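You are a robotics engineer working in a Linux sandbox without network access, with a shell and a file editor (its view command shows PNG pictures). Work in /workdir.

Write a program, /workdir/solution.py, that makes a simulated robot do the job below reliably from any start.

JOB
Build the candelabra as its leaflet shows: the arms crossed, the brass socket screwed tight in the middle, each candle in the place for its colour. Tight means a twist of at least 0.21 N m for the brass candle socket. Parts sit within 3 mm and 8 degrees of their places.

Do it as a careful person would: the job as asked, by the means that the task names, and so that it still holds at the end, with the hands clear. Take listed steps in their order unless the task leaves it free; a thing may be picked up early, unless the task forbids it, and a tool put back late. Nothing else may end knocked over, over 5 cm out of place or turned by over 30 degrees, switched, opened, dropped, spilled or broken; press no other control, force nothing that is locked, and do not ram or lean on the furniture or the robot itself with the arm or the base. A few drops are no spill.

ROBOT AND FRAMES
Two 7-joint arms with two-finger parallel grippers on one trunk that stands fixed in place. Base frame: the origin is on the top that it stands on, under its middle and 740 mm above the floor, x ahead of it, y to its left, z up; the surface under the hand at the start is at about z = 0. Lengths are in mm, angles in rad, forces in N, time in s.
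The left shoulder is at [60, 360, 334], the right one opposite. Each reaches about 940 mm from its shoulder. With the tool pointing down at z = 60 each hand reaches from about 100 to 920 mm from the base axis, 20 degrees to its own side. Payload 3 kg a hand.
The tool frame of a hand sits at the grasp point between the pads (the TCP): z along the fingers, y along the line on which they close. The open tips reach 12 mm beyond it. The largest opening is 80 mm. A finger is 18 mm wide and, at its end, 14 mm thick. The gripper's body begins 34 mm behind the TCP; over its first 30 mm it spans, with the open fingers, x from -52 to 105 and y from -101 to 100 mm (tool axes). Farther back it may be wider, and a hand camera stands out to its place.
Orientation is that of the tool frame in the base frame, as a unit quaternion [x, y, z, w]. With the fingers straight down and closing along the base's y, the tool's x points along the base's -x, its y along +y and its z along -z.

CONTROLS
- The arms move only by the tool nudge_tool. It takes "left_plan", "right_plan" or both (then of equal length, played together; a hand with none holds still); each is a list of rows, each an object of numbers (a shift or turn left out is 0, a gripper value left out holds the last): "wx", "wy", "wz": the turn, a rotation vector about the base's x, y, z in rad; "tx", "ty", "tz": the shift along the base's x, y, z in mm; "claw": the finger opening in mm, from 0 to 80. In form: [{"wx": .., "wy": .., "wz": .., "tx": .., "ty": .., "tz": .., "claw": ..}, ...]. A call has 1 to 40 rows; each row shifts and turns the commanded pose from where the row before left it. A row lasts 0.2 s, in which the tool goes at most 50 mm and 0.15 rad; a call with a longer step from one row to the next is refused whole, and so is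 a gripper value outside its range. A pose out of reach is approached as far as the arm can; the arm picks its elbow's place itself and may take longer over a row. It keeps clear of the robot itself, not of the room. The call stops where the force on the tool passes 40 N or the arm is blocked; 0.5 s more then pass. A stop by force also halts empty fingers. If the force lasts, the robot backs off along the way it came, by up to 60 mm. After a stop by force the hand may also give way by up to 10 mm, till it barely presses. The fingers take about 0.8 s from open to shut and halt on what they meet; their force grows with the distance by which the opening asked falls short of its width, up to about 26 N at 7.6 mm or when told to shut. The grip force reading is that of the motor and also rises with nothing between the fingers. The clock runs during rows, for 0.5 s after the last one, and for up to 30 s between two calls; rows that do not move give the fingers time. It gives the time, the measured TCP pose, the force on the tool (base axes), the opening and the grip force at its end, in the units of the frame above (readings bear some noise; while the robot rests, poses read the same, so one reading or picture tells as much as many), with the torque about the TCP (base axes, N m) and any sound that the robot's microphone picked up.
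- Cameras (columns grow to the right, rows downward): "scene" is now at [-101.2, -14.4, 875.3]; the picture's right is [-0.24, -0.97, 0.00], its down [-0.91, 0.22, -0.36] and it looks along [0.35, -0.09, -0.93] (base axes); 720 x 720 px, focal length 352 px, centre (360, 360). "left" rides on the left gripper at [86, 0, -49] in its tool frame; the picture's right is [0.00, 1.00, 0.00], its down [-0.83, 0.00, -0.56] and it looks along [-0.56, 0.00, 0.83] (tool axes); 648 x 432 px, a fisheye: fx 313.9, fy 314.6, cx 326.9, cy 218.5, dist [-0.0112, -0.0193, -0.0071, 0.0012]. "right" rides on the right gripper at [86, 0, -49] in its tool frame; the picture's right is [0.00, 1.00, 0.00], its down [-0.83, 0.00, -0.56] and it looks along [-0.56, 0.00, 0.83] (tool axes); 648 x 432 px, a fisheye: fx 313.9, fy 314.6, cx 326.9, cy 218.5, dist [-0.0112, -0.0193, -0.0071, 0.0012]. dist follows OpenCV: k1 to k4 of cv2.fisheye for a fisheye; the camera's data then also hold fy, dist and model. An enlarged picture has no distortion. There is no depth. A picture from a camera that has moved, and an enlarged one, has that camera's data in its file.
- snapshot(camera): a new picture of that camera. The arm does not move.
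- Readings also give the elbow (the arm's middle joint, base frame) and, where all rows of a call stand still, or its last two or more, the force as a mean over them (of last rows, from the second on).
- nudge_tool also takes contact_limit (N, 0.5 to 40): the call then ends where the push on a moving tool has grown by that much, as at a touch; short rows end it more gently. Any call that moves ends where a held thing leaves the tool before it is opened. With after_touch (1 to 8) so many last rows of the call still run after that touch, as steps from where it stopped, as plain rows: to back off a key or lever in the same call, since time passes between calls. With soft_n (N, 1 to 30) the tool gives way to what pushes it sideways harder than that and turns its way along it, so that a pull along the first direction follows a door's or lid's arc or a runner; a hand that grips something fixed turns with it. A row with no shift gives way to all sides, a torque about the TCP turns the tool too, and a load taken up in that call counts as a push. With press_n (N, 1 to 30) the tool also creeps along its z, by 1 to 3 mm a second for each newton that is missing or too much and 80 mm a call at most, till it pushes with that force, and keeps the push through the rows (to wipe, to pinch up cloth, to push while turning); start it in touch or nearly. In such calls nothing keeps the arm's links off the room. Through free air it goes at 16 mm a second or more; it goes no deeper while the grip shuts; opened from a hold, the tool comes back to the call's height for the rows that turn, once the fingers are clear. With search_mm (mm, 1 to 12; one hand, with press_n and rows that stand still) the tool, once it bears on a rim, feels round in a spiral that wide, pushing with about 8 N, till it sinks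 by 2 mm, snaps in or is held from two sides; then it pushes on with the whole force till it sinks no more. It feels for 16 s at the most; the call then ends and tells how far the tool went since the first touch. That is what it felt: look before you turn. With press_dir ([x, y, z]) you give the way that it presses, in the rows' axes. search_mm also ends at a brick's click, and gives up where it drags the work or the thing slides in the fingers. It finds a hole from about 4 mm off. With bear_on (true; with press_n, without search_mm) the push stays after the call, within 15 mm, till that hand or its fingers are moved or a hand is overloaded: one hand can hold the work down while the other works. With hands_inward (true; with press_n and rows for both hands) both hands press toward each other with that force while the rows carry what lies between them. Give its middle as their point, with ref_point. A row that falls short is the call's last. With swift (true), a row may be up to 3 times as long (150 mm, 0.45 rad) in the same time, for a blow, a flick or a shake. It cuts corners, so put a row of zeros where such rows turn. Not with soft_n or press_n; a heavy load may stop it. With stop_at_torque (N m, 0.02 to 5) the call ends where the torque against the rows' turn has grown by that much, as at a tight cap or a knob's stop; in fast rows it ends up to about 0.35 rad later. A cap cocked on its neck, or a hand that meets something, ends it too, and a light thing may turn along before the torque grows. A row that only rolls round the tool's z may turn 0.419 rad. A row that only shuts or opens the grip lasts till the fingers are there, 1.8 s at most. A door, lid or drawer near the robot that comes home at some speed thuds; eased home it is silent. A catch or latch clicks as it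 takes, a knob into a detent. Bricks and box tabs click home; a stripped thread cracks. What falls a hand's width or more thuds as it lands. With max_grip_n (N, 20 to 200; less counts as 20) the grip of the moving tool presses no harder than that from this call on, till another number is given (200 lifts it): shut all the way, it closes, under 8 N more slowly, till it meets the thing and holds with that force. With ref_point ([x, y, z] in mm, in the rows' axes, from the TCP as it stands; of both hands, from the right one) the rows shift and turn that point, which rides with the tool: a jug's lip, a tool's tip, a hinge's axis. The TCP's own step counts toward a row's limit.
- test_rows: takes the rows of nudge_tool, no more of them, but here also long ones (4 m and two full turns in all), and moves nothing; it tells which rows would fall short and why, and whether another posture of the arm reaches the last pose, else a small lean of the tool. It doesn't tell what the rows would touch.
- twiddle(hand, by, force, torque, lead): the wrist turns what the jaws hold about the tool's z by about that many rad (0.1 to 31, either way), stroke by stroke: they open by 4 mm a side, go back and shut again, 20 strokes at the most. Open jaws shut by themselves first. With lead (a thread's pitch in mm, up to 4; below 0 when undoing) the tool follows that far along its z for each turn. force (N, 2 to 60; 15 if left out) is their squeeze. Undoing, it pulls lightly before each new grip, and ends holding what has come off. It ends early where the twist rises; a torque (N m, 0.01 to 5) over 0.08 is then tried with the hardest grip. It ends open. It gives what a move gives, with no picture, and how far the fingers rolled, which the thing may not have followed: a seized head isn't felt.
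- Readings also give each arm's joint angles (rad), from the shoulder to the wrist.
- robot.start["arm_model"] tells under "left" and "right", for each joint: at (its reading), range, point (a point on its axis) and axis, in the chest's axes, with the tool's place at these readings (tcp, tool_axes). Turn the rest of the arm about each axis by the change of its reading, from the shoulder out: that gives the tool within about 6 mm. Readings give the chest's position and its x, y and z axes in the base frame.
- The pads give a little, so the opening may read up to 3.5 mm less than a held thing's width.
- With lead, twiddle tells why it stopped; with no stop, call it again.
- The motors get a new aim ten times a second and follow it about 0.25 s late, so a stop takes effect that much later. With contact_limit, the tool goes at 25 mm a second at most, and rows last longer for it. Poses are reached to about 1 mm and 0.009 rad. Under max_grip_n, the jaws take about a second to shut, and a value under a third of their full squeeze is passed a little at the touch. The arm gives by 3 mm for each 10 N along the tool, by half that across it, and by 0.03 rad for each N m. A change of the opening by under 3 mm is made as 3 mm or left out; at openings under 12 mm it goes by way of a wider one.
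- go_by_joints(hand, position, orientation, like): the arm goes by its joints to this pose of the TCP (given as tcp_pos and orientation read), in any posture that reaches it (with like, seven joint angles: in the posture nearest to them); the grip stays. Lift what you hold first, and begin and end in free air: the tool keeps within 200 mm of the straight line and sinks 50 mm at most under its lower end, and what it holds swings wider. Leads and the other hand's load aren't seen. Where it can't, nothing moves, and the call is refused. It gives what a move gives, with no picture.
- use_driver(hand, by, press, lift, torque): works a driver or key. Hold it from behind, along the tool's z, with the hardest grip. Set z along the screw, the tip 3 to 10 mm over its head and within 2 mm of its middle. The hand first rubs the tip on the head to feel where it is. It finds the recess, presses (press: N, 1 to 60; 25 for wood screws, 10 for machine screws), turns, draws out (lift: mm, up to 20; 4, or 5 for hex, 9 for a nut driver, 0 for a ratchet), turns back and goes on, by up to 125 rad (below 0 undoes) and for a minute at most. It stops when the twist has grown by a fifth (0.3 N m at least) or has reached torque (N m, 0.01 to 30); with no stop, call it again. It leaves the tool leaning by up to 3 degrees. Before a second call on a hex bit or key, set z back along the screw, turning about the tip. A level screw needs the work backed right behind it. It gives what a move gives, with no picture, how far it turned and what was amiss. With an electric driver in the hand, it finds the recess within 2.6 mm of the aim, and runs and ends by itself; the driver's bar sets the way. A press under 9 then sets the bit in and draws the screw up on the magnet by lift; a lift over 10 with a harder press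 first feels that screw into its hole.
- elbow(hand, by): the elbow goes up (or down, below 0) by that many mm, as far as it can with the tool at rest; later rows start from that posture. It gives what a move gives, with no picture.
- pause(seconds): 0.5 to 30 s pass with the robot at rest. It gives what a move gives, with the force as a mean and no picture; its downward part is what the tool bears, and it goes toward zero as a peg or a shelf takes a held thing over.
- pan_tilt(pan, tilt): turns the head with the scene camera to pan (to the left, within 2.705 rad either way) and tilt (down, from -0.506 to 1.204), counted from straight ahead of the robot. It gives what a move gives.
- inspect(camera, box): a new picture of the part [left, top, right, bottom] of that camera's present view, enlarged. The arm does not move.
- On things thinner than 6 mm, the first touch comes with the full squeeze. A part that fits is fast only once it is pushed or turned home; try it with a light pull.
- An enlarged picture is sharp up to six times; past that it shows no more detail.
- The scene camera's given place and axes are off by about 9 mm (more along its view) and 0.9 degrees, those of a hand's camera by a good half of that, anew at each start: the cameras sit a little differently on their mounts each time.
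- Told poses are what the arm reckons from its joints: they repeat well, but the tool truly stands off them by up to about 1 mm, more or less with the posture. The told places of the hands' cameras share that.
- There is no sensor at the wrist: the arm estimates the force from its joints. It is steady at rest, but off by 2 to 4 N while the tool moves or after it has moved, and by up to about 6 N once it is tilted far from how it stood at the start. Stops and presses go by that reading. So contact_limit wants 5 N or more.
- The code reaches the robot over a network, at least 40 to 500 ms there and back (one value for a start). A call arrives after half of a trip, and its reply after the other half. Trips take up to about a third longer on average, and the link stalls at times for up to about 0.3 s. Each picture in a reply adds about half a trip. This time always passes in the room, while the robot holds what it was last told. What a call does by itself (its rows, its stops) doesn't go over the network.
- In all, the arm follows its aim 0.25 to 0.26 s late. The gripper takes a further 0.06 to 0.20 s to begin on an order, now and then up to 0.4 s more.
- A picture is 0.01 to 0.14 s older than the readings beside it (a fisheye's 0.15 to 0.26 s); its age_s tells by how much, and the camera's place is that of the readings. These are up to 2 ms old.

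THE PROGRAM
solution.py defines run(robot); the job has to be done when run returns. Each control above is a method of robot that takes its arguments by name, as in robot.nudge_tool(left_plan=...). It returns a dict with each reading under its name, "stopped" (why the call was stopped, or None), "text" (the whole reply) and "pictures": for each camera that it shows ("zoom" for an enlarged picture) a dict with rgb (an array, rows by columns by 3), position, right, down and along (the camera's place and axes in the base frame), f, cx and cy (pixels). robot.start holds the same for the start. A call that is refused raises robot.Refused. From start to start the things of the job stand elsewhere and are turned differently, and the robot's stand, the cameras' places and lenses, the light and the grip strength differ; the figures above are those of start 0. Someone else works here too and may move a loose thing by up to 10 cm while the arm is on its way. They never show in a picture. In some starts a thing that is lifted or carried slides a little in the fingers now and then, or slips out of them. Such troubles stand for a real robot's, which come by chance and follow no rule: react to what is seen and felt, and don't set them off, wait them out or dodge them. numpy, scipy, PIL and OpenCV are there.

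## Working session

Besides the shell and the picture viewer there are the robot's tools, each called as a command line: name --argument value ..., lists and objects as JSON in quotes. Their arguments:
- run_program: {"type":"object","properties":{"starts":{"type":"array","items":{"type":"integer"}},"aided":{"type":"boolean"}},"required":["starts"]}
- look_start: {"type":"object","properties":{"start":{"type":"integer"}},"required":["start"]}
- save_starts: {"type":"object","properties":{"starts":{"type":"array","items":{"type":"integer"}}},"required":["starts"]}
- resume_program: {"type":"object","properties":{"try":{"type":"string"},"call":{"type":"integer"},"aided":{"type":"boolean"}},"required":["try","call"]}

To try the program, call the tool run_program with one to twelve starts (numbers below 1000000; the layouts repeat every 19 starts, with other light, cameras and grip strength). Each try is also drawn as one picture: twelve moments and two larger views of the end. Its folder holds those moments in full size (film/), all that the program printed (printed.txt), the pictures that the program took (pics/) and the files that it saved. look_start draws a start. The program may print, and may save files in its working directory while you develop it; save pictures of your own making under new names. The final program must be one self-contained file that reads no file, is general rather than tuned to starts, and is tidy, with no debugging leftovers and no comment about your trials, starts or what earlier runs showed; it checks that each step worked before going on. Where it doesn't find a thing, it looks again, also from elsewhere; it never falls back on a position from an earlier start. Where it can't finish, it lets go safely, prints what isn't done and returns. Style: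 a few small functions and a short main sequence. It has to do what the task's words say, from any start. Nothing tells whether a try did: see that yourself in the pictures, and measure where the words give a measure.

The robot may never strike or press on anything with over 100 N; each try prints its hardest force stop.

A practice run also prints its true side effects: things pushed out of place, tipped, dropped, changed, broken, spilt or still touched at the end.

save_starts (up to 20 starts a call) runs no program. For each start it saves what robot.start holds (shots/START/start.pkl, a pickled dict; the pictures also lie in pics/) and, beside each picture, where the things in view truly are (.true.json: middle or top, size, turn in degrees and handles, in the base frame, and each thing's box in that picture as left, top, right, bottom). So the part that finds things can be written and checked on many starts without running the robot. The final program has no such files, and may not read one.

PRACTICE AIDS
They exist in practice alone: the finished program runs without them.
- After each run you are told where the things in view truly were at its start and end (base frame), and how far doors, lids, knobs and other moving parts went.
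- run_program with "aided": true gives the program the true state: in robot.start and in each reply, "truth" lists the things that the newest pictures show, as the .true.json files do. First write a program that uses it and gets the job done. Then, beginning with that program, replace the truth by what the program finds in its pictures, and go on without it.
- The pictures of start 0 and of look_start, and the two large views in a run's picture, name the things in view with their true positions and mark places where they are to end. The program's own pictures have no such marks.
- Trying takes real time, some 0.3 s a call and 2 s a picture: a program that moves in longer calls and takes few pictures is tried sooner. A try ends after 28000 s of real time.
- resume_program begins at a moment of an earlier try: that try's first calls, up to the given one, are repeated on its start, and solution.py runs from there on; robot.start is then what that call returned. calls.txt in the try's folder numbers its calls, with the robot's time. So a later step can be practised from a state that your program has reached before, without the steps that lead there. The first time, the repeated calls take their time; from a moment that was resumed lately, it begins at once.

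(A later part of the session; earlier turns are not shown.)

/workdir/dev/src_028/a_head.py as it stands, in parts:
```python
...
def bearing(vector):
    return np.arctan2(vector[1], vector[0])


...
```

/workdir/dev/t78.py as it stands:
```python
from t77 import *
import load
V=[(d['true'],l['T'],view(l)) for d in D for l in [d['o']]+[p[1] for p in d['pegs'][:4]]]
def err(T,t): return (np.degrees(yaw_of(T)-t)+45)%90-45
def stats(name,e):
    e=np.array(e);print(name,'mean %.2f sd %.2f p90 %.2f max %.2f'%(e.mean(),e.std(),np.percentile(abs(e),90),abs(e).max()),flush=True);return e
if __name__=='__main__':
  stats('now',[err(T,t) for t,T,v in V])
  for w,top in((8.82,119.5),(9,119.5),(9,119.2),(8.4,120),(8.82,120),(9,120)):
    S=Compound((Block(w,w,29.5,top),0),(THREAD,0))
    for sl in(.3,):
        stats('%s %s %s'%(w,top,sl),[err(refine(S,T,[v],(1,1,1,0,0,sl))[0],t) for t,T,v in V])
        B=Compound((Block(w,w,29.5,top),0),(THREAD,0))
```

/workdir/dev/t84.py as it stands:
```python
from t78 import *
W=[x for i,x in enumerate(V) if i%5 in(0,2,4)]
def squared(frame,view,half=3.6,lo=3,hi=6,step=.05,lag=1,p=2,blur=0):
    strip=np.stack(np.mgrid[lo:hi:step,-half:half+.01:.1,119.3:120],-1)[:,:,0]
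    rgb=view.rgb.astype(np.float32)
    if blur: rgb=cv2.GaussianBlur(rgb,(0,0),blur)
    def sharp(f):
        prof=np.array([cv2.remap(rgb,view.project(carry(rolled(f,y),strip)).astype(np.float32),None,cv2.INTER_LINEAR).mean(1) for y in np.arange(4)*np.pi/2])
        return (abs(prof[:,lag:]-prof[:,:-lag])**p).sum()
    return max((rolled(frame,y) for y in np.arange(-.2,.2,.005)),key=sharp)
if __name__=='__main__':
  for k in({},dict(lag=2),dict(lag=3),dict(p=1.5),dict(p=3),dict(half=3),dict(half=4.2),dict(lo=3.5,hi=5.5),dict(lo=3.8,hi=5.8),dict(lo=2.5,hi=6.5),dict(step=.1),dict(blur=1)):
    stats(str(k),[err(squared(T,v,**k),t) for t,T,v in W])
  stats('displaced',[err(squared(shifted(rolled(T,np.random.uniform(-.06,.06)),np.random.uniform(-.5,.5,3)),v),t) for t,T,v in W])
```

```bash
cd /workdir/dev; cat > t85.py <<'E'
from t84 import *
ims=[];sk=[]
for i,(t,T,v) in enumerate(V):
    if i%5 in(2,4):
        s=(bearing(v.eye-T[:3,3])-t+np.pi/4)%(np.pi/2)-np.pi/4;sk.append(round(float(s),2))
        if abs(s)<.35: ims.append(cv2.resize(v.rgb,(300,300)))
print(sk)
ims=(ims+[ims[0]*0]*8)[:8];cv2.imwrite('a.png',np.vstack([np.hstack(ims[:4]),np.hstack(ims[4:])])[...,::-1])
E
python t85.py
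```

```text
[0.19, -0.56, -0.51, 0.49, -0.55, -0.6, -0.46, -0.19, 0.51, 0.52, 0.44, 0.45, 0.26, 0.22, -0.49, -0.48, -0.27, -0.51, -0.56, 0.47, 0.46, 0.46, -0.58, -0.64, -0.57, -0.49, 0.56, -0.46, 0.45, -0.61, 0.47, 0.46, -0.22, -0.51, 0.5, -0.49, 0.52, -0.49]
```

View /workdir/dev/a.png

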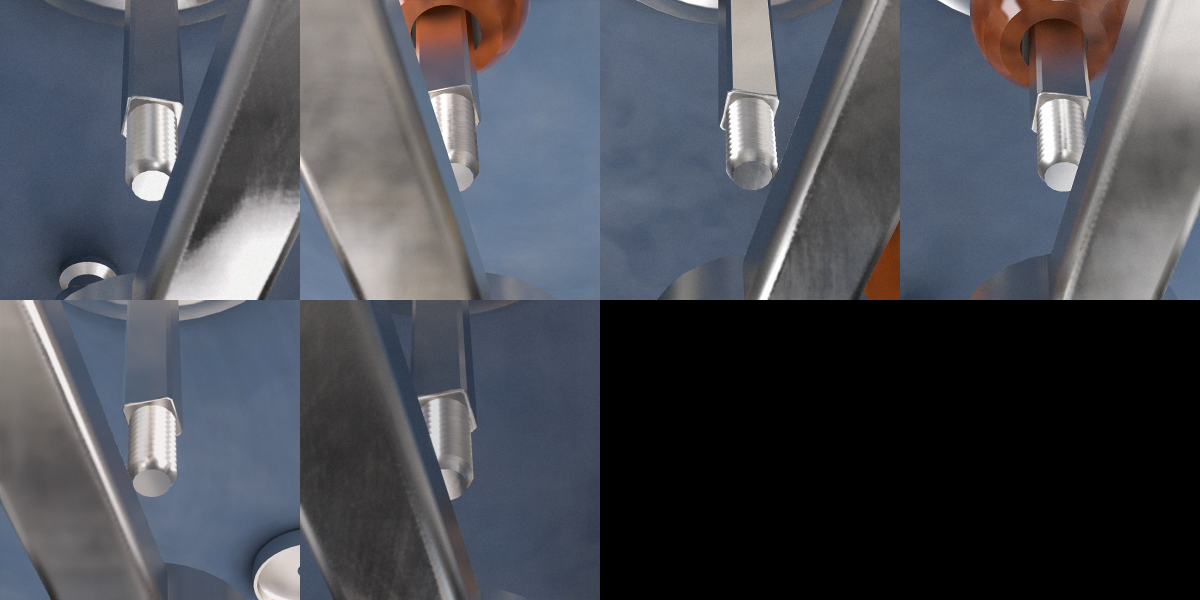

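```bash
cd /workdir; wc -l src/*; cat src/a_head* src/b_shapes* src/c_vision*
```

```text
   97 src/a_head.py
  117 src/b_shapes.py
  146 src/c_vision.py
  161 src/d_arms.py
  132 src/e_hand.py
  113 src/f_parts.py
  403 src/g_cell.py
  287 src/h_work.py
  259 src/i_survey.py
   34 src/j_calibrate.py
  154 src/k_main.py
 1903 total
"""Builds the candelabra of the leaflet with two arms and their hand cameras.

Lengths are in mm, angles in rad. A pose is a 4 x 4 matrix in the base frame.
"""
from collections import Counter
from copy import copy
from dataclasses import dataclass
from functools import cache
from itertools import accumulate, chain as concatenated, groupby, islice, product

import cv2
import numpy as np
from numpy.linalg import inv, norm
from scipy import ndimage
from scipy.optimize import least_squares
from scipy.sparse.csgraph import dijkstra
from scipy.spatial.distance import cdist
from scipy.spatial.transform import Rotation


class Setback(Exception):
    """A step went wrong in a way that another try may mend."""


# ---------------------------------------------------------------- geometry

def pose(at=(0, 0, 0), axes=np.eye(3)):
    result = np.eye(4)
    result[:3, :3], result[:3, 3] = axes, at
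    return result


def turn(vector):
    return Rotation.from_rotvec(vector).as_matrix()


def about(axis, angle):
    """Rotation matrices about x (0), y (1) or z (2), for one angle or many."""
    i, j = (axis + 1) % 3, (axis + 2) % 3
    result = np.zeros(np.shape(angle) + (3, 3))
    result[..., axis, axis] = 1
    result[..., i, i] = result[..., j, j] = np.cos(angle)
    result[..., j, i], result[..., i, j] = np.sin(angle), -np.sin(angle)
    return result


def upright(at, yaw=0.0):
    return pose(at, about(2, yaw))


def shifted(frame, by):
    return pose(frame[:3, 3] + by, frame[:3, :3])


def raised(frame, by):
    return shifted(frame, (0, 0, by))


def rolled(frame, by):
    return pose(frame[:3, 3], about(2, by) @ frame[:3, :3])


def carry(frame, points):
    return np.asarray(points) @ frame[:3, :3].T + frame[:3, 3]


def yaw_of(frame):
    return bearing(frame[:, 0])


def bearing(vector):
    return np.arctan2(vector[1], vector[0])


def lean_of(frame):
    return np.arccos(np.clip(frame[2, 2], -1, 1))


def unit(vectors):
    return vectors / np.maximum(norm(vectors, axis=-1, keepdims=True), 1e-9)


def difference(start, end):
    """The shift and the rotation vector that take one pose to another."""
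    return np.r_[end[:3, 3] - start[:3, 3], Rotation.from_matrix(end[:3, :3] @ start[:3, :3].T).as_rotvec()]


def label(frame):
    return (np.round(frame, 2) + 0.0).tobytes()


def grid(reach, step):
    """Offsets on a lattice; reach and step hold one value for each axis."""
    axes = [s * np.arange(-round(r / s), round(r / s) + 1) for r, s in np.broadcast(reach, step)]
    return np.stack(np.meshgrid(*axes), -1).reshape(-1, len(axes))


# ---------------------------------------------------------------- shapes of the parts

def ring(radius, z):
    """Points and tangents of a level circle."""
    angle = np.linspace(0, 2 * np.pi, int(np.clip(4 * radius, 24, 60)), endpoint=False)
    c, s = np.cos(angle), np.sin(angle)
    return np.c_[radius * c, radius * s, z + 0 * c], np.c_[-s, c, 0 * c]


def line(start, end):
    count = int(np.clip(norm(end - start), 8, 30))
    return np.linspace(start, end, count + 4)[2:-2], np.tile(unit(end - start), (count, 1))


def joined(edges):
    return tuple(map(np.vstack, zip(*edges)))


class Turned:
    """A round solid. Outside and bore are profiles of (radius, height); rims are its sharp circles, seen from above or below."""

    def __init__(self, outside, rims, bore=((0, 0),), rims_below=None):
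        self.outside, self.bore = np.array(outside, float).T, np.array(bore, float).T
        self.rims = joined([ring(*rim) for rim in rims])
        self.rims_below = joined([ring(*rim) for rim in rims_below]) if rims_below else self.rims

    def holds(self, points):
        radius, z = norm(points[..., :2], axis=-1), points[..., 2]
        outer = np.interp(z, *self.outside[::-1], left=0, right=0)
        return (radius < outer - 0.15) & (radius > np.interp(z, *self.bore[::-1]) - 0.01)

    def edges(self, eye):
        """The rims, and the outline where the lines of sight graze the solid."""
        z = np.linspace(*self.outside[1, [0, -1]], 26)[1:-1]
        below, radius, above = (np.interp(z + dz, *self.outside[::-1]) for dz in (-0.01, 0, 0.01))
        slope = (above - below) / 0.02
        cosine = (radius + slope * (eye[2] - z)) / max(norm(eye[:2]), 1e-6)
        z, radius, slope, cosine = (np.tile(v[abs(cosine) < 1], 2) for v in (z, radius, slope, cosine))
        angle = np.arctan2(eye[1], eye[0]) + np.arccos(cosine) * np.repeat([1, -1], len(z) // 2)
        points = np.c_[radius * np.cos(angle), radius * np.sin(angle), z]
        tangents = unit(np.cross(np.c_[np.cos(angle), np.sin(angle), -slope], eye - points))
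        return joined([self.rims if eye[2] > 0 else self.rims_below, (points, tangents)])


class Block:
    """A box around the z axis. Only the edges of its top are looked for."""

    def __init__(self, length, width, bottom, top):
        self.low, self.high = np.array([-length / 2, -width / 2, bottom]), np.array([length / 2, width / 2, top])
        corners = self.high * np.array([(1, 1, 1), (-1, 1, 1), (-1, -1, 1), (1, -1, 1)])
        self.lines = joined(map(line, corners, np.roll(corners, 1, 0)))

    def holds(self, points):
        return ((points > self.low + 0.05) & (points < self.high - 0.05)).all(-1)

    def edges(self, eye):
        return self.lines


class Sheet:
    """A leaning sheet that stands on the y axis. Its bottom edge and the lower part of its sides are looked for."""

    def __init__(self, width, slant):
        left = np.array([0, width / 2, 0])
        self.lines = joined([line(left, 0 * left), line(-left, 0 * left), line(left, left + slant / 2), line(-left, slant / 2 - left)])

    def holds(self, points):
        return np.zeros(points.shape[:-1], bool)

    def edges(self, eye):
        return self.lines


class Compound:
    """Solids in a row, each given with its place along x."""

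    def __init__(self, *pieces):
        self.pieces = [(solid, np.array([x, 0, 0])) for solid, x in pieces]

    def holds(self, points):
        return np.any([solid.holds(points - at) for solid, at in self.pieces], 0)

    def edges(self, eye):
        found = [(solid.edges(eye - at), at) for solid, at in self.pieces]
        return joined([(points + at, tangents) for (points, tangents), at in found])


def socket_shape(cup, mouth):
    return Turned([(11.5, 0), (11.5, 3), (8, 6), (8, 11), (cup - 0.9, 15), (cup, 19), (cup, 36.3), (cup + 1, 38.5), (cup + 1, 40)],
                  [(11.5, 0), (11.5, 3), (8, 6), (4.2, 0), (cup - 0.9, 15), (cup + 1, 40), (mouth, 40)],
                  [(4.2, 0), (4.2, 14), (0, 14.1), (0, 18), (mouth - 1, 18.1), (mouth - 1, 38), (mouth, 40)])


def bead_shape(face, belly, height):
    z = np.linspace(0, height, 13)
    radius = np.sqrt(belly ** 2 - (belly ** 2 - face ** 2) * (2 * z / height - 1) ** 2)
    return Turned(np.c_[radius, z], product((face, 6.33), (0, height)), [(6.33, 0)])


def arm_shape(reach):
    return Compound((HUB, 0), (Block(9.7, 9.7, 5, 9), 0), (Block(2 * reach, 10.6, 0, 8.3), 0), (ARM_END, reach), (ARM_END, -reach))


BASE = Turned([(54.7, 0), (54.7, 5.7), (46, 11), (44.2, 13.6), (20, 22), (14, 26), (15, 29.5)], [(54.7, 5.7), (44.25, 13.6), (15, 29.5)])
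SKIRT = Turned(BASE.outside.T, [(54.7, 5.7), (44.25, 13.6)])
THREAD = Turned([(3.98, 120), (3.98, 132.3), (3, 134)], [(3, 134)])
HUB = Turned([(13.96, 0), (13.96, 9)], [(13.96, 0), (13.96, 9)])
PIN = Turned([(3.96, 3), (3.96, 14.3), (2.8, 16)], [(2.8, 16)])
ARM_END = Turned([(12, 0), (12, 8.2), (11.3, 9), (3.96, 9.01), (3.96, 23.3), (2.8, 25)], [(11.9, 0), (11.55, 8.6), (2.8, 25)])
DISH = Turned([(12, 0), (22.4, 1), (22.9, 1.8), (22.9, 9)], [(22.92, 9), (21.57, 9), (4.54, 3)],
              [(4.5, 0), (4.5, 3), (21.6, 3.5), (21.6, 9)], [(22.4, 1), (4.54, 0)])
RING = Turned([(11.9, 0), (11.9, 11.5), (11.45, 12)], [(11.87, 0.2), (11.44, 12), (6.81, 12)], [(6.4, 11.5), (6.81, 12)])
TAPER = Compound((Turned([(10.28, 0), (10.28, 77.9)], [(10.28, 0)]), 0), (Turned([(10.28, 77.9), (3.34, 90)], [(3.34, 90)]), 0),
                 (Turned([(0.63, 90), (0.63, 97.9)], [(0.63, 97.9)]), 0))
STEM = Compound((Block(8.82, 8.82, 29.5, 119.5), 0), (THREAD, 0))
SLANT = np.array([160, 0, 277])
LEAFLET = Sheet(425, SLANT)
# ---------------------------------------------------------------- fitting shapes to pictures

class View:
    """A picture with its camera; mount is the camera's true pose in its told one."""

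    def __init__(self, picture, mount):
        axes = np.column_stack([picture['right'], picture['down'], picture['along']])
        self.told = pose(picture['position'], Rotation.from_matrix(axes).as_matrix())
        self.frame = self.told @ mount
        self.eye = self.frame[:3, 3]
        self.rgb = picture['rgb']
        self.focus = np.array([picture['f'], picture.get('fy', picture['f'])])
        self.centre = np.array([picture['cx'], picture['cy']])
        self.fisheye = picture['dist'] if picture.get('model') == 'fisheye' else None
        self.blurs = {}
        self.cover = np.zeros((0, 4))

    def bent(self, angle):
        """Distance from the picture's centre, in focal lengths, of a ray at this angle."""
        if self.fisheye is None:
            return np.tan(np.minimum(angle, 1.5))
        return angle * (1 + sum(k * angle ** (2 * n + 2) for n, k in enumerate(self.fisheye)))

    def project(self, points):
        local = (points - self.eye) @ self.frame[:3, :3]
        if self.fisheye is None:
            return self.centre + self.focus * local[..., :2] / np.maximum(local[..., 2:], 1)
        angle = np.arctan2(norm(local[..., :2], axis=-1, keepdims=True), local[..., 2:])
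        return self.centre + self.focus * unit(local[..., :2]) * self.bent(np.minimum(angle, 1.35))

    def rays(self, pixels):
        flat = (pixels - self.centre) / self.focus
        angles = np.linspace(0, 1.35, 2000)
        angle = np.interp(norm(flat, axis=-1, keepdims=True), self.bent(angles), angles)
        return np.concatenate([unit(flat) * np.sin(angle), np.cos(angle)], -1) @ self.frame[:3, :3].T

    def on_level(self, pixels, z):
        rays = self.rays(pixels)
        return self.eye + rays * (z - self.eye[2]) / np.minimum(rays[..., 2:], -0.02)

    def shows(self, pixels):
        return ((pixels > 2) & (pixels < np.array(self.rgb.shape[1::-1]) - 3)).all(-1)

    def covered(self, points):
        """Marks the points that lie in or behind a ball of the cover."""
        rays, centres = unit(points - self.eye), self.cover[:, :3] - self.eye
        depth = np.clip(rays @ centres.T, 0, norm(points - self.eye, axis=1, keepdims=True))
        return (norm(depth[..., None] * rays[:, None] - centres, axis=2) < self.cover[:, 3]).any(1)

    def pixels_per_mm(self, point):
        return self.focus[0] / norm(point - self.eye)

    def edge_map(self, blur):
        """The structure tensor (xx, xy, yy) of the colours, scaled to the height of a step."""
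        blur = round(max(blur, 0.8), 1)
        if blur not in self.blurs:
            smooth = cv2.GaussianBlur(self.rgb.astype(np.float32), (0, 0), blur) * (1.25 * np.hypot(blur, 0.8))
            dx, dy = (cv2.Sobel(smooth, -1, a, 1 - a, ksize=1) for a in (1, 0))
            self.blurs[blur] = np.dstack([(a * b).mean(2) for a, b in ((dx, dx), (dx, dy), (dy, dy))])
        return self.blurs[blur]

    def contrast(self, pixels, normals, blur):
        """Height of the step in colour across the normals, less that along them."""
        maps = pixels.astype(np.float32)
        xx, xy, yy = cv2.split(cv2.remap(self.edge_map(blur), maps, None, cv2.INTER_LINEAR))
        nx, ny = normals[..., 0], normals[..., 1]
        across = np.maximum(xx * nx * nx + 2 * xy * nx * ny + yy * ny * ny, 0)
        return np.maximum(np.sqrt(across) - 1.5 * np.sqrt(np.maximum(xx + yy - across, 0)), 0)


def model_edges(shape, frame, view):
    """The shape's edges that the view shows: points, tangents, pixels and normals in the picture."""
    eye = carry(inv(frame), view.eye)
    points, tangents = shape.edges(eye)
    hidden = shape.holds(points[:, None] + np.geomspace(0.6, 90, 24)[:, None] * unit(eye - points)[:, None]).any(1)
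    points, tangents = carry(frame, points[~hidden]), tangents[~hidden] @ frame[:3, :3].T
    pixels = view.project(points)
    along = unit(view.project(points + 0.01 * tangents) - pixels)
    keep = view.shows(pixels) & ~view.covered(points)
    return points[keep], tangents[keep], pixels[keep], along[keep, ::-1] * (1, -1)


def likely_poses(shape, frames, view, offsets, blur_mm, count):
    """The few shifted frames whose edges fall best on edges of the picture."""
    peaks = []
    for frame in frames:
        points, _, _, normals = model_edges(shape, frame, view)
        if len(points) < 12:
            continue
        every = slice(None, None, len(points) // 120 + 1)
        blur = blur_mm * view.pixels_per_mm(frame[:3, 3])
        contrast = np.vstack([view.contrast(view.project(points[every] + some[:, None]), normals[every], blur)
                              for some in np.array_split(offsets, len(offsets) // 4000 + 1)])
        score = (contrast / (contrast + 15)).mean(1)
        for _ in range(count):
            best = score.argmax()
            peaks.append((score[best], shifted(frame, offsets[best])))
            score[norm(offsets - offsets[best], axis=1) <= 3 * blur_mm] = -1
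    return [frame for score, frame in sorted(peaks, key=lambda peak: -peak[0])[:count] if score > 0]


def edge_residuals(shape, frame, view, window):
    """For each model edge: its distance from the nearest strong edge, and how a move changes that."""
    points, tangents, pixels, normals = model_edges(shape, frame, view)
    if not len(points):
        return np.zeros(0), np.zeros((0, 6))
    scale = view.pixels_per_mm(frame[:3, 3])
    width = max(window * scale, 2)
    steps = np.linspace(-width, width, 25)
    contrast = view.contrast(pixels[:, None] + steps[:, None] * normals[:, None], normals[:, None], 0.12 * scale)
    before, here, after = contrast[:, :-2], contrast[:, 1:-1], contrast[:, 2:]
    merit = np.sqrt(here) * np.exp(-(steps[1:-1] / width) ** 2) * ((here >= before) & (here >= after) & (here > 6))
    pick = np.arange(len(points)), merit.argmax(1)
    bend = np.minimum(before - 2 * here + after, -1e-6)[pick]
    found = steps[pick[1] + 1] + (steps[1] - steps[0]) * np.clip(0.5 * (before - after)[pick] / bend, -1, 1)
    planes = unit(np.cross(view.rays(pixels + found[:, None] * normals), tangents))
    distance = np.where(merit[pick] > 0, ((points - view.eye) * planes).sum(1), 99)
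    return distance, np.hstack([planes, np.cross(points - frame[:3, 3], planes)])


def refine(shape, frame, views, slack, axes=np.eye(3), coarse=()):
    """Moves the frame till its edges fit. Slack tells how far it may shift along and turn about the axes."""
    freedom = np.kron(np.eye(2), axes) * slack
    grain = max(1.0, 4 / min(view.pixels_per_mm(frame[:3, 3]) for view in views))
    moved, weight = np.zeros(6), np.zeros(1)
    for window in grain * np.array([*coarse, 0.9, 0.7, 0.5, 0.4, 0.4]):
        distance, slope = map(np.concatenate, zip(*(edge_residuals(shape, frame, v, window) for v in views)))
        if len(distance) < 12:
            return frame, 0.0
        slope, step = slope @ freedom, np.zeros(6)
        for _ in range(3):
            weight = 1 / (1 + ((distance + slope @ step) / (0.4 * window)) ** 2) ** 2
            trust = weight / 0.3 ** 2
            step = -np.linalg.solve((slope.T * trust) @ slope + np.eye(6), slope.T @ (trust * distance) + moved)
        moved += step
        change = freedom @ step
        frame = pose(frame[:3, 3] + change[:3], turn(change[3:]) @ frame[:3, :3])
    return frame, weight.mean()


def fit(shape, frames, view, offsets, slack, axes=np.eye(3), blur_mm=0.4, coarse=()):
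    """Searches the offsets from the frames for the shape. Gives its pose and the share of its edges seen."""
    found = [refine(shape, frame, [view], slack, axes, coarse) for frame in likely_poses(shape, frames, view, offsets, blur_mm, 3)]
    return max(found, key=lambda result: result[1], default=(frames[0], 0.0))
```

```bash
cd /workdir; cat src/d_arms* src/e_hand*
```

```text
# ---------------------------------------------------------------- the arms and the room they need

SIDES = {'right': -1, 'left': 1}
LOWEST = np.array([-2.862, -1.728, -2.862, 0.105, -2.862, -0.576, -3.648])
HIGHEST = np.array([2.862, 1.728, 2.862, 3.037, 2.862, 3.124, 2.077])
PARKED = np.array([-0.95, -0.5, 0, 2.35, 0, 0.3, 0])
CROSSROADS = np.array([(swing, 0, 0, 2.0, 0, 1.15, roll) for swing in (-0.9, 0, 0.9) for roll in (-2, 0)])
RETREATS = np.array([[(0, 0, 4), (4, 0, 3)], [(3, 3, 3), (3, -3, 3)], [(0, 4, 3), (0, -4, 3)], [(2, 0, 4), (4, 0, 1)]])
CHANCE = np.random.default_rng(0)
SHOULDER, UPPER_ARM, FOREARM, WRIST = np.array([(60, -360, 334), (82.5, 0, 316), (-82.5, 0, 384), (-88, 0, 207)])


def chain(start, end, radius, count):
    """Balls in a row. Bodies are given as balls: x, y, z and radius."""
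    return np.c_[np.linspace(start, end, count), np.full(count, radius)]


def placed(frame, balls):
    centres = balls[:, :3] @ np.swapaxes(frame[..., :3, :3], -1, -2) + frame[..., None, :3, 3]
    return np.concatenate([centres, np.broadcast_to(balls[:, 3:], centres.shape[:-1] + (1,))], -1)


def clearance(balls, obstacles):
    """The least gap to the obstacles, for one body or for each of many."""
    flat = balls.reshape(-1, 4)
    gaps = (cdist(flat[:, :3], obstacles[:, :3]) - obstacles[:, 3]).min(1) - flat[:, 3]
    return gaps.reshape(balls.shape[:-1]).min(-1)


FAR = 1e7
TABLE = np.array([(300, 0, -FAR, FAR)])
TRUNK = np.vstack([chain((0, 0, 20), (0, 0, 800), 42, 22), [(40, 0, 80, 42)]]
                  + [chain((60, y, 30), (60, y, 250), 76, 6) for y in (-360, 360)]
                  + [chain((-20, y - 30, 40), (-20, y + 30, 40), 85, 2) for y in (-360, 360)]
                  + [chain((85, y - 35, -15), (85, y + 35, -15), 50, 3) for y in (-360, 360)])
COLUMNS = {side: chain((62, 354 * sign, 30), (62, 354 * sign, 334), 76, 11) for side, sign in SIDES.items()}
PALM = np.vstack([chain((0, -87, -51), (0, 87, -51), 17, 13), chain((0, -78, -82), (0, 78, -82), 28, 7),
                  [(94, 0, -65, 21), (60, 0, -84, 14), (0, 60, -140, 32), (0, -60, -140, 32)],
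                  chain((-42, -7, -56), (-42, 7, -56), 13, 2), [(-38, 0, -76, 20)],
                  chain((0, 0, -140), (0, 0, -215), 48, 3)])


def fingers(gap):
    return np.array([(0, side * (gap / 2 + out), z, radius) for side in (-1, 1)
                     for out, z, radius in ((7, 5, 10), (8, -7, 11), (16, -24, 13))])


def pointing(heading, tilt=0.0):
    """Tool axes: the camera looks toward the heading, and the fingers lean that way by the tilt."""
    return about(2, heading) @ about(1, -tilt) @ np.diag([-1, 1, -1])


def forward(side, q):
    """The tool's pose and the arm's balls for one set of joint angles or for many."""
    mirror = np.array([1, -SIDES[side], 1])
    turns = list(accumulate((about(axis, q[..., n]) for n, axis in enumerate((2, 1, 2, 1, 2, 1, 2))), np.matmul))
    elbow = SHOULDER + turns[2] @ UPPER_ARM
    wrist = elbow + turns[3] @ FOREARM
    tool = np.zeros(q.shape[:-1] + (4, 4)) + np.eye(4)
    tool[..., :3, :3], tool[..., :3, 3] = turns[6] * np.outer(mirror, mirror), (wrist + turns[5] @ WRIST) * mirror
    links = [(elbow, 95), (wrist, 60), (wrist + 75 * turns[5][..., 1], 50), (wrist - 75 * turns[5][..., 1], 50)]
    links += [(wrist + turns[3] @ (0, 0, -back), 72) for back in (110, 200, 290)]
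    links += [(SHOULDER + turns[2] @ (0, 0, up), 85) for up in (110, 220)]
    return tool, np.stack([np.insert(centre * mirror, 3, radius, -1) for centre, radius in links], -2)


def inverse(side, tool):
    """All joint angles that reach a tool pose, in fine steps of the last joint."""
    mirror = np.array([1, -SIDES[side], 1])
    q7 = np.arange(LOWEST[6], HIGHEST[6], 0.02)
    hand = tool[:3, :3] * np.outer(mirror, mirror) @ about(2, -q7)
    span = tool[:3, 3] * mirror - hand @ WRIST - SHOULDER
    upper, fore = norm(UPPER_ARM), norm(FOREARM)
    with np.errstate(invalid='ignore'):
        q4 = np.arccos(((span ** 2).sum(1) - upper ** 2 - fore ** 2) / (2 * upper * fore))
        q4 += np.arctan2(UPPER_ARM[0], UPPER_ARM[2]) - np.arctan2(FOREARM[0], FOREARM[2])
        in_forearm, in_hand = about(1, -q4) @ UPPER_ARM + FOREARM, np.einsum('nji,nj->ni', hand, span)
        roll = np.arcsin(-in_hand[:, 1] / in_forearm[:, 0])
    found = []
    for q5, sign in product((roll, np.pi - roll), (1, -1)):
        q6 = np.arctan2(in_forearm[:, 0] * np.cos(q5), in_forearm[:, 2]) - np.arctan2(in_hand[:, 0], in_hand[:, 2])
        arm = hand @ about(1, -q6) @ about(2, -q5) @ about(1, -q4)
        found.append(np.c_[np.arctan2(sign * arm[:, 1, 2], sign * arm[:, 0, 2]), sign * np.arccos(np.clip(arm[:, 2, 2], -1, 1)),
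                           np.arctan2(sign * arm[:, 2, 1], -sign * arm[:, 2, 0]), q4, q5, q6, q7])
    q = (np.vstack(found) - LOWEST) % (2 * np.pi) + LOWEST
    return q[((q > LOWEST + 0.04) & (q < HIGHEST - 0.04)).all(1)]


def own_room(side, tool, arm):
    """How far the wrist and the palm stay outside the margins that the robot keeps around its bases."""
    palm = clearance(placed(tool, PALM), np.vstack(list(COLUMNS.values())))
    return np.minimum(clearance(arm[..., 1:2, :], COLUMNS[side]) - 94, palm - 22)


def posture(side, tool, obstacles, near=None):
    """The easiest clear joint angles for a tool pose, with their strain; infinite strain if there are none."""
    q = inverse(side, tool)[::2]
    if len(q):
        arm = forward(side, q)[1]
        room = own_room(side, tool, arm)
        strain = 5 * np.maximum(0.35 - np.minimum(q - LOWEST, HIGHEST - q), 0).sum(1) + 0.1 * np.maximum(20 - room, 0)
        strain += 0.4 * abs(q[:, [2, 4]]).sum(1) + 0.1 * abs(q[:, 6]) + 3 * np.maximum(1 - q[:, 3], 0)
        order = np.argsort(strain if near is None else strain + 2 * abs(q - near).sum(1))
        few = order[((room > -15) & (arm[:, 0, 2] > 330))[order]][:24:2]
        for n in few[clearance(arm[few], obstacles) > 8] if len(few) else ():
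            return q[n], strain[n]
    return None, np.inf


def retreats(side, q, direction, obstacles):
    """The postures on the way as the tool backs off along a line."""
    tool = forward(side, q)[0]
    for far in (50, 110, 180, 280):
        q = posture(side, shifted(tool, far * unit(direction)), obstacles, q)[0]
        if q is None:
            return
        yield q


def shortest(stops, tolls, room, margin):
    """The quickest way over the stops from the first to the second that keeps the margin where it can, or None."""
    need = np.minimum(room(stops) - 3, margin)
    lengths = cdist(stops, stops, 'chebyshev') + tolls + tolls[:, None]

    @cache
    def blocked(a, b):
        path = np.linspace(stops[a], stops[b], int(lengths[a, b] / 0.07))
        return any((room(some) < need[[a, b]].min(0)).any() for some in (path[2::6], path))

    while True:
        before, way = dijkstra(lengths, indices=0, return_predecessors=True)[1], [1]
        while way[0] > 0:
            way.insert(0, before[way[0]])
        if way[0] < 0:
            return None
        leg = next((leg for leg in zip(way, way[1:]) if blocked(*leg)), None)
        if leg is None:
            return stops[way]
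        lengths[leg] = lengths[leg[::-1]] = 0


def route(side, start, goal, obstacles, floor, load, trail):
    """A clear way over the floor between two postures, as postures between which the joints go straight, or None.

    Where it is hard to find, the postures of earlier ways and random ones are tried too."""
    def room(q):
        tool, arm = forward(side, q)
        body = np.concatenate([arm, placed(tool, np.vstack([PALM, load]))], -2)
        return np.concatenate([clearance(body[..., None, :], obstacles), body[..., 2] - body[..., 3] - floor,
                               own_room(side, tool, arm)[..., None] + 10], -1)

    usual = [start, goal]
    for margin, known, directions in zip((20, 15, 10, 5), (CROSSROADS, trail, (), ()), RETREATS):
        usual += [q for q in known if room(q).min() > 4]
        usual += [q for end, direction in product((start, goal), directions)
                  for q in retreats(side, end, direction, obstacles) if room(q).min() > 4]
        detours = np.clip(CHANCE.choice(usual, 60) + CHANCE.normal(0, 0.02 * margin + 0.05, (60, 7)), LOWEST + 0.2, HIGHEST - 0.2)
        stops = np.vstack([usual, detours[room(detours).min(1) > margin + 8]])
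        way = shortest(stops, np.where(np.arange(len(stops)) < len(usual), 0.3, 1.5), room, margin)
        if way is not None:
            return way
# ---------------------------------------------------------------- a hand

def row(step):
    return dict(zip(('tx', 'ty', 'tz', 'wx', 'wy', 'wz'), map(float, step)))


class Hand:
    """One arm with its gripper and its camera."""

    def __init__(self, robot, side):
        self.robot, self.side = robot, side
        self.shoulder = SHOULDER * (1, -SIDES[side], 1)
        self.read(robot.start)
        self.aim, self.hover = self.tool, 0
        self.lens = robot.start['pictures'][side]
        self.camera = inv(self.tool) @ View(self.lens, np.eye(4)).told
        self.mount = np.eye(4)
        self.part = self.hold = self.span = None
        self.verdicts, self.trail = {}, []

    def read(self, reply):
        at, turned, self.joints, self.force, self.torque, self.gap = (
            np.array(reply['%s_%s' % (self.side, name)]) for name in
            ('tcp_pos', 'orientation', 'joint angles', 'ft_force', 'wrist_torque', 'finger_gap'))
        self.tool = pose(at, Rotation.from_quat(turned).as_matrix())

    def call(self, control, **arguments):
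        reply = getattr(self.robot, control)(**arguments)
        self.read(reply)
        reply['stopped'] = reply['stopped'] or 'out of reach' in reply['text']
        if reply['stopped']:
            self.aim = self.tool
        if self.part and (self.gap < 0.6 * self.span or 'left the tool' in reply['text']):
            part, self.part = self.part, None
            self.jaws(part.opening() - 4)
            raise Setback('the %s slipped out of the fingers' % part.kind.name)
        return reply

    def nudge(self, rows, **options):
        return self.call('nudge_tool', **{self.side + '_plan': rows}, **options)['stopped']

    def follow(self, poses, step=25, rest=0, **options):
        """Goes straight from pose to pose, step mm a row. Tells whether it came through without a stop."""
        rows = []
        for goal in poses:
            way, self.aim = difference(self.aim, goal), goal
            count = int(min(max(norm(way[:3]) / step, norm(way[3:]) / min(step / 150, 0.14)) + 1, 36))
            rows += [row(way / count)] * count
        rows += [{'tx': 0}] * rest
        return not any(self.nudge(rows[n:n + 40], **options) for n in range(0, len(rows), 40))

    def glide(self, goal, step=25, rest=0, **options):
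        return self.follow([goal], step, rest, **options)

    def probe(self, depth, step, limit):
        """Goes straight down till the push has grown by the limit. Tells whether it went the whole depth."""
        start = self.aim
        through = self.glide(raised(start, -depth), step, contact_limit=limit)
        self.aim = raised(start, -depth if through else (self.tool - start)[2, 3])
        return through

    def feel_in(self, push):
        """Feels round for the hole while the held part bears on its rim."""
        self.nudge([{'tx': 0}] * 2, press_n=push, search_mm=3)
        self.aim = self.tool

    def lift(self):
        """Goes straight up to the height from which the hand came down."""
        if self.aim[2, 3] < self.hover - 1:
            self.glide(raised(self.aim, self.hover - self.aim[2, 3]), 15)

    def go(self, q, goal):
        """Asks the robot to go to a pose by its joints. Tells whether it agreed."""
        try:
            self.call('go_by_joints', hand=self.side, position=goal[:3, 3].tolist(), like=q.tolist(),
                      orientation=Rotation.from_matrix(goal[:3, :3]).as_quat().tolist())
        except self.robot.Refused:
            return False
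        return True

    def swing(self, start, end, goal=None):
        """Goes from posture to posture, in stages so short that the tool keeps near the straight line."""
        poses = forward(self.side, np.linspace(start, end, 15))[0]
        path, goal = poses[:, :3, 3], poses[-1] if goal is None else goal
        bowed = norm(path - np.linspace(path[0], path[-1], 15), axis=1).max() > 150 or path[:, 2].min() < path[[0, -1], 2].min() - 35
        if bowed or not self.go(end, goal):
            if bowed or abs(end - start).max() > 0.5:
                self.swing(start, (start + end) / 2)
                return self.swing((start + end) / 2, end, goal)
            self.follow([poses[7], goal], 30)
        self.aim = goal if norm(self.tool - goal) < 5 else self.tool
        if norm(self.tool - goal) > 10:
            raise Setback('the %s arm did not get through' % self.side)

    def reaches(self, tool):
        """Asks the robot whether any posture of this arm reaches a pose."""
        if label(tool) not in self.verdicts:
            reply = self.robot.test_rows(**{self.side + '_plan': [row(difference(self.aim, tool))]})
            self.verdicts[label(tool)] = 'no clear posture' not in reply['text']
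        return self.verdicts[label(tool)]

    def jaws(self, opening, **options):
        self.nudge([{'claw': float(np.clip(opening, 0, 80))}], **options)

    def rest(self, seconds=0.5):
        self.call('pause', seconds=seconds)

    def overview(self):
        return View(self.robot.snapshot(camera=self.side)['pictures'][self.side], self.mount)

    def look(self, point, radius):
        """An enlarged view of the ball around a point."""
        lens = View(self.lens, self.mount)
        local = carry(lens.frame @ inv(self.tool @ self.camera @ self.mount), point)
        half = np.clip(radius * lens.pixels_per_mm(local), 54, 200)
        x, y = np.clip(lens.project(local), half, np.array(lens.rgb.shape[1::-1]) - half)
        reply = self.robot.inspect(camera=self.side, box=[int(x - half), int(y - half), int(x + half), int(y + half)])
        return View(reply['pictures']['zoom'], self.mount)

    def load(self):
        """The fingers and what they hold, as balls in the tool frame."""
        return np.vstack([fingers(self.gap)] + ([placed(self.hold, self.part.kind.balls)] if self.part else []))

    def body(self, joints=None):
        tool, arm = forward(self.side, self.joints if joints is None else joints)
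        return np.vstack([arm, np.r_[self.shoulder, 125], placed(tool, np.vstack([PALM, self.load()]))])

    def heading_to(self, point):
        return bearing(point - self.shoulder)

    def parked(self):
        return norm(self.tool - forward(self.side, PARKED)[0]) < 15
```

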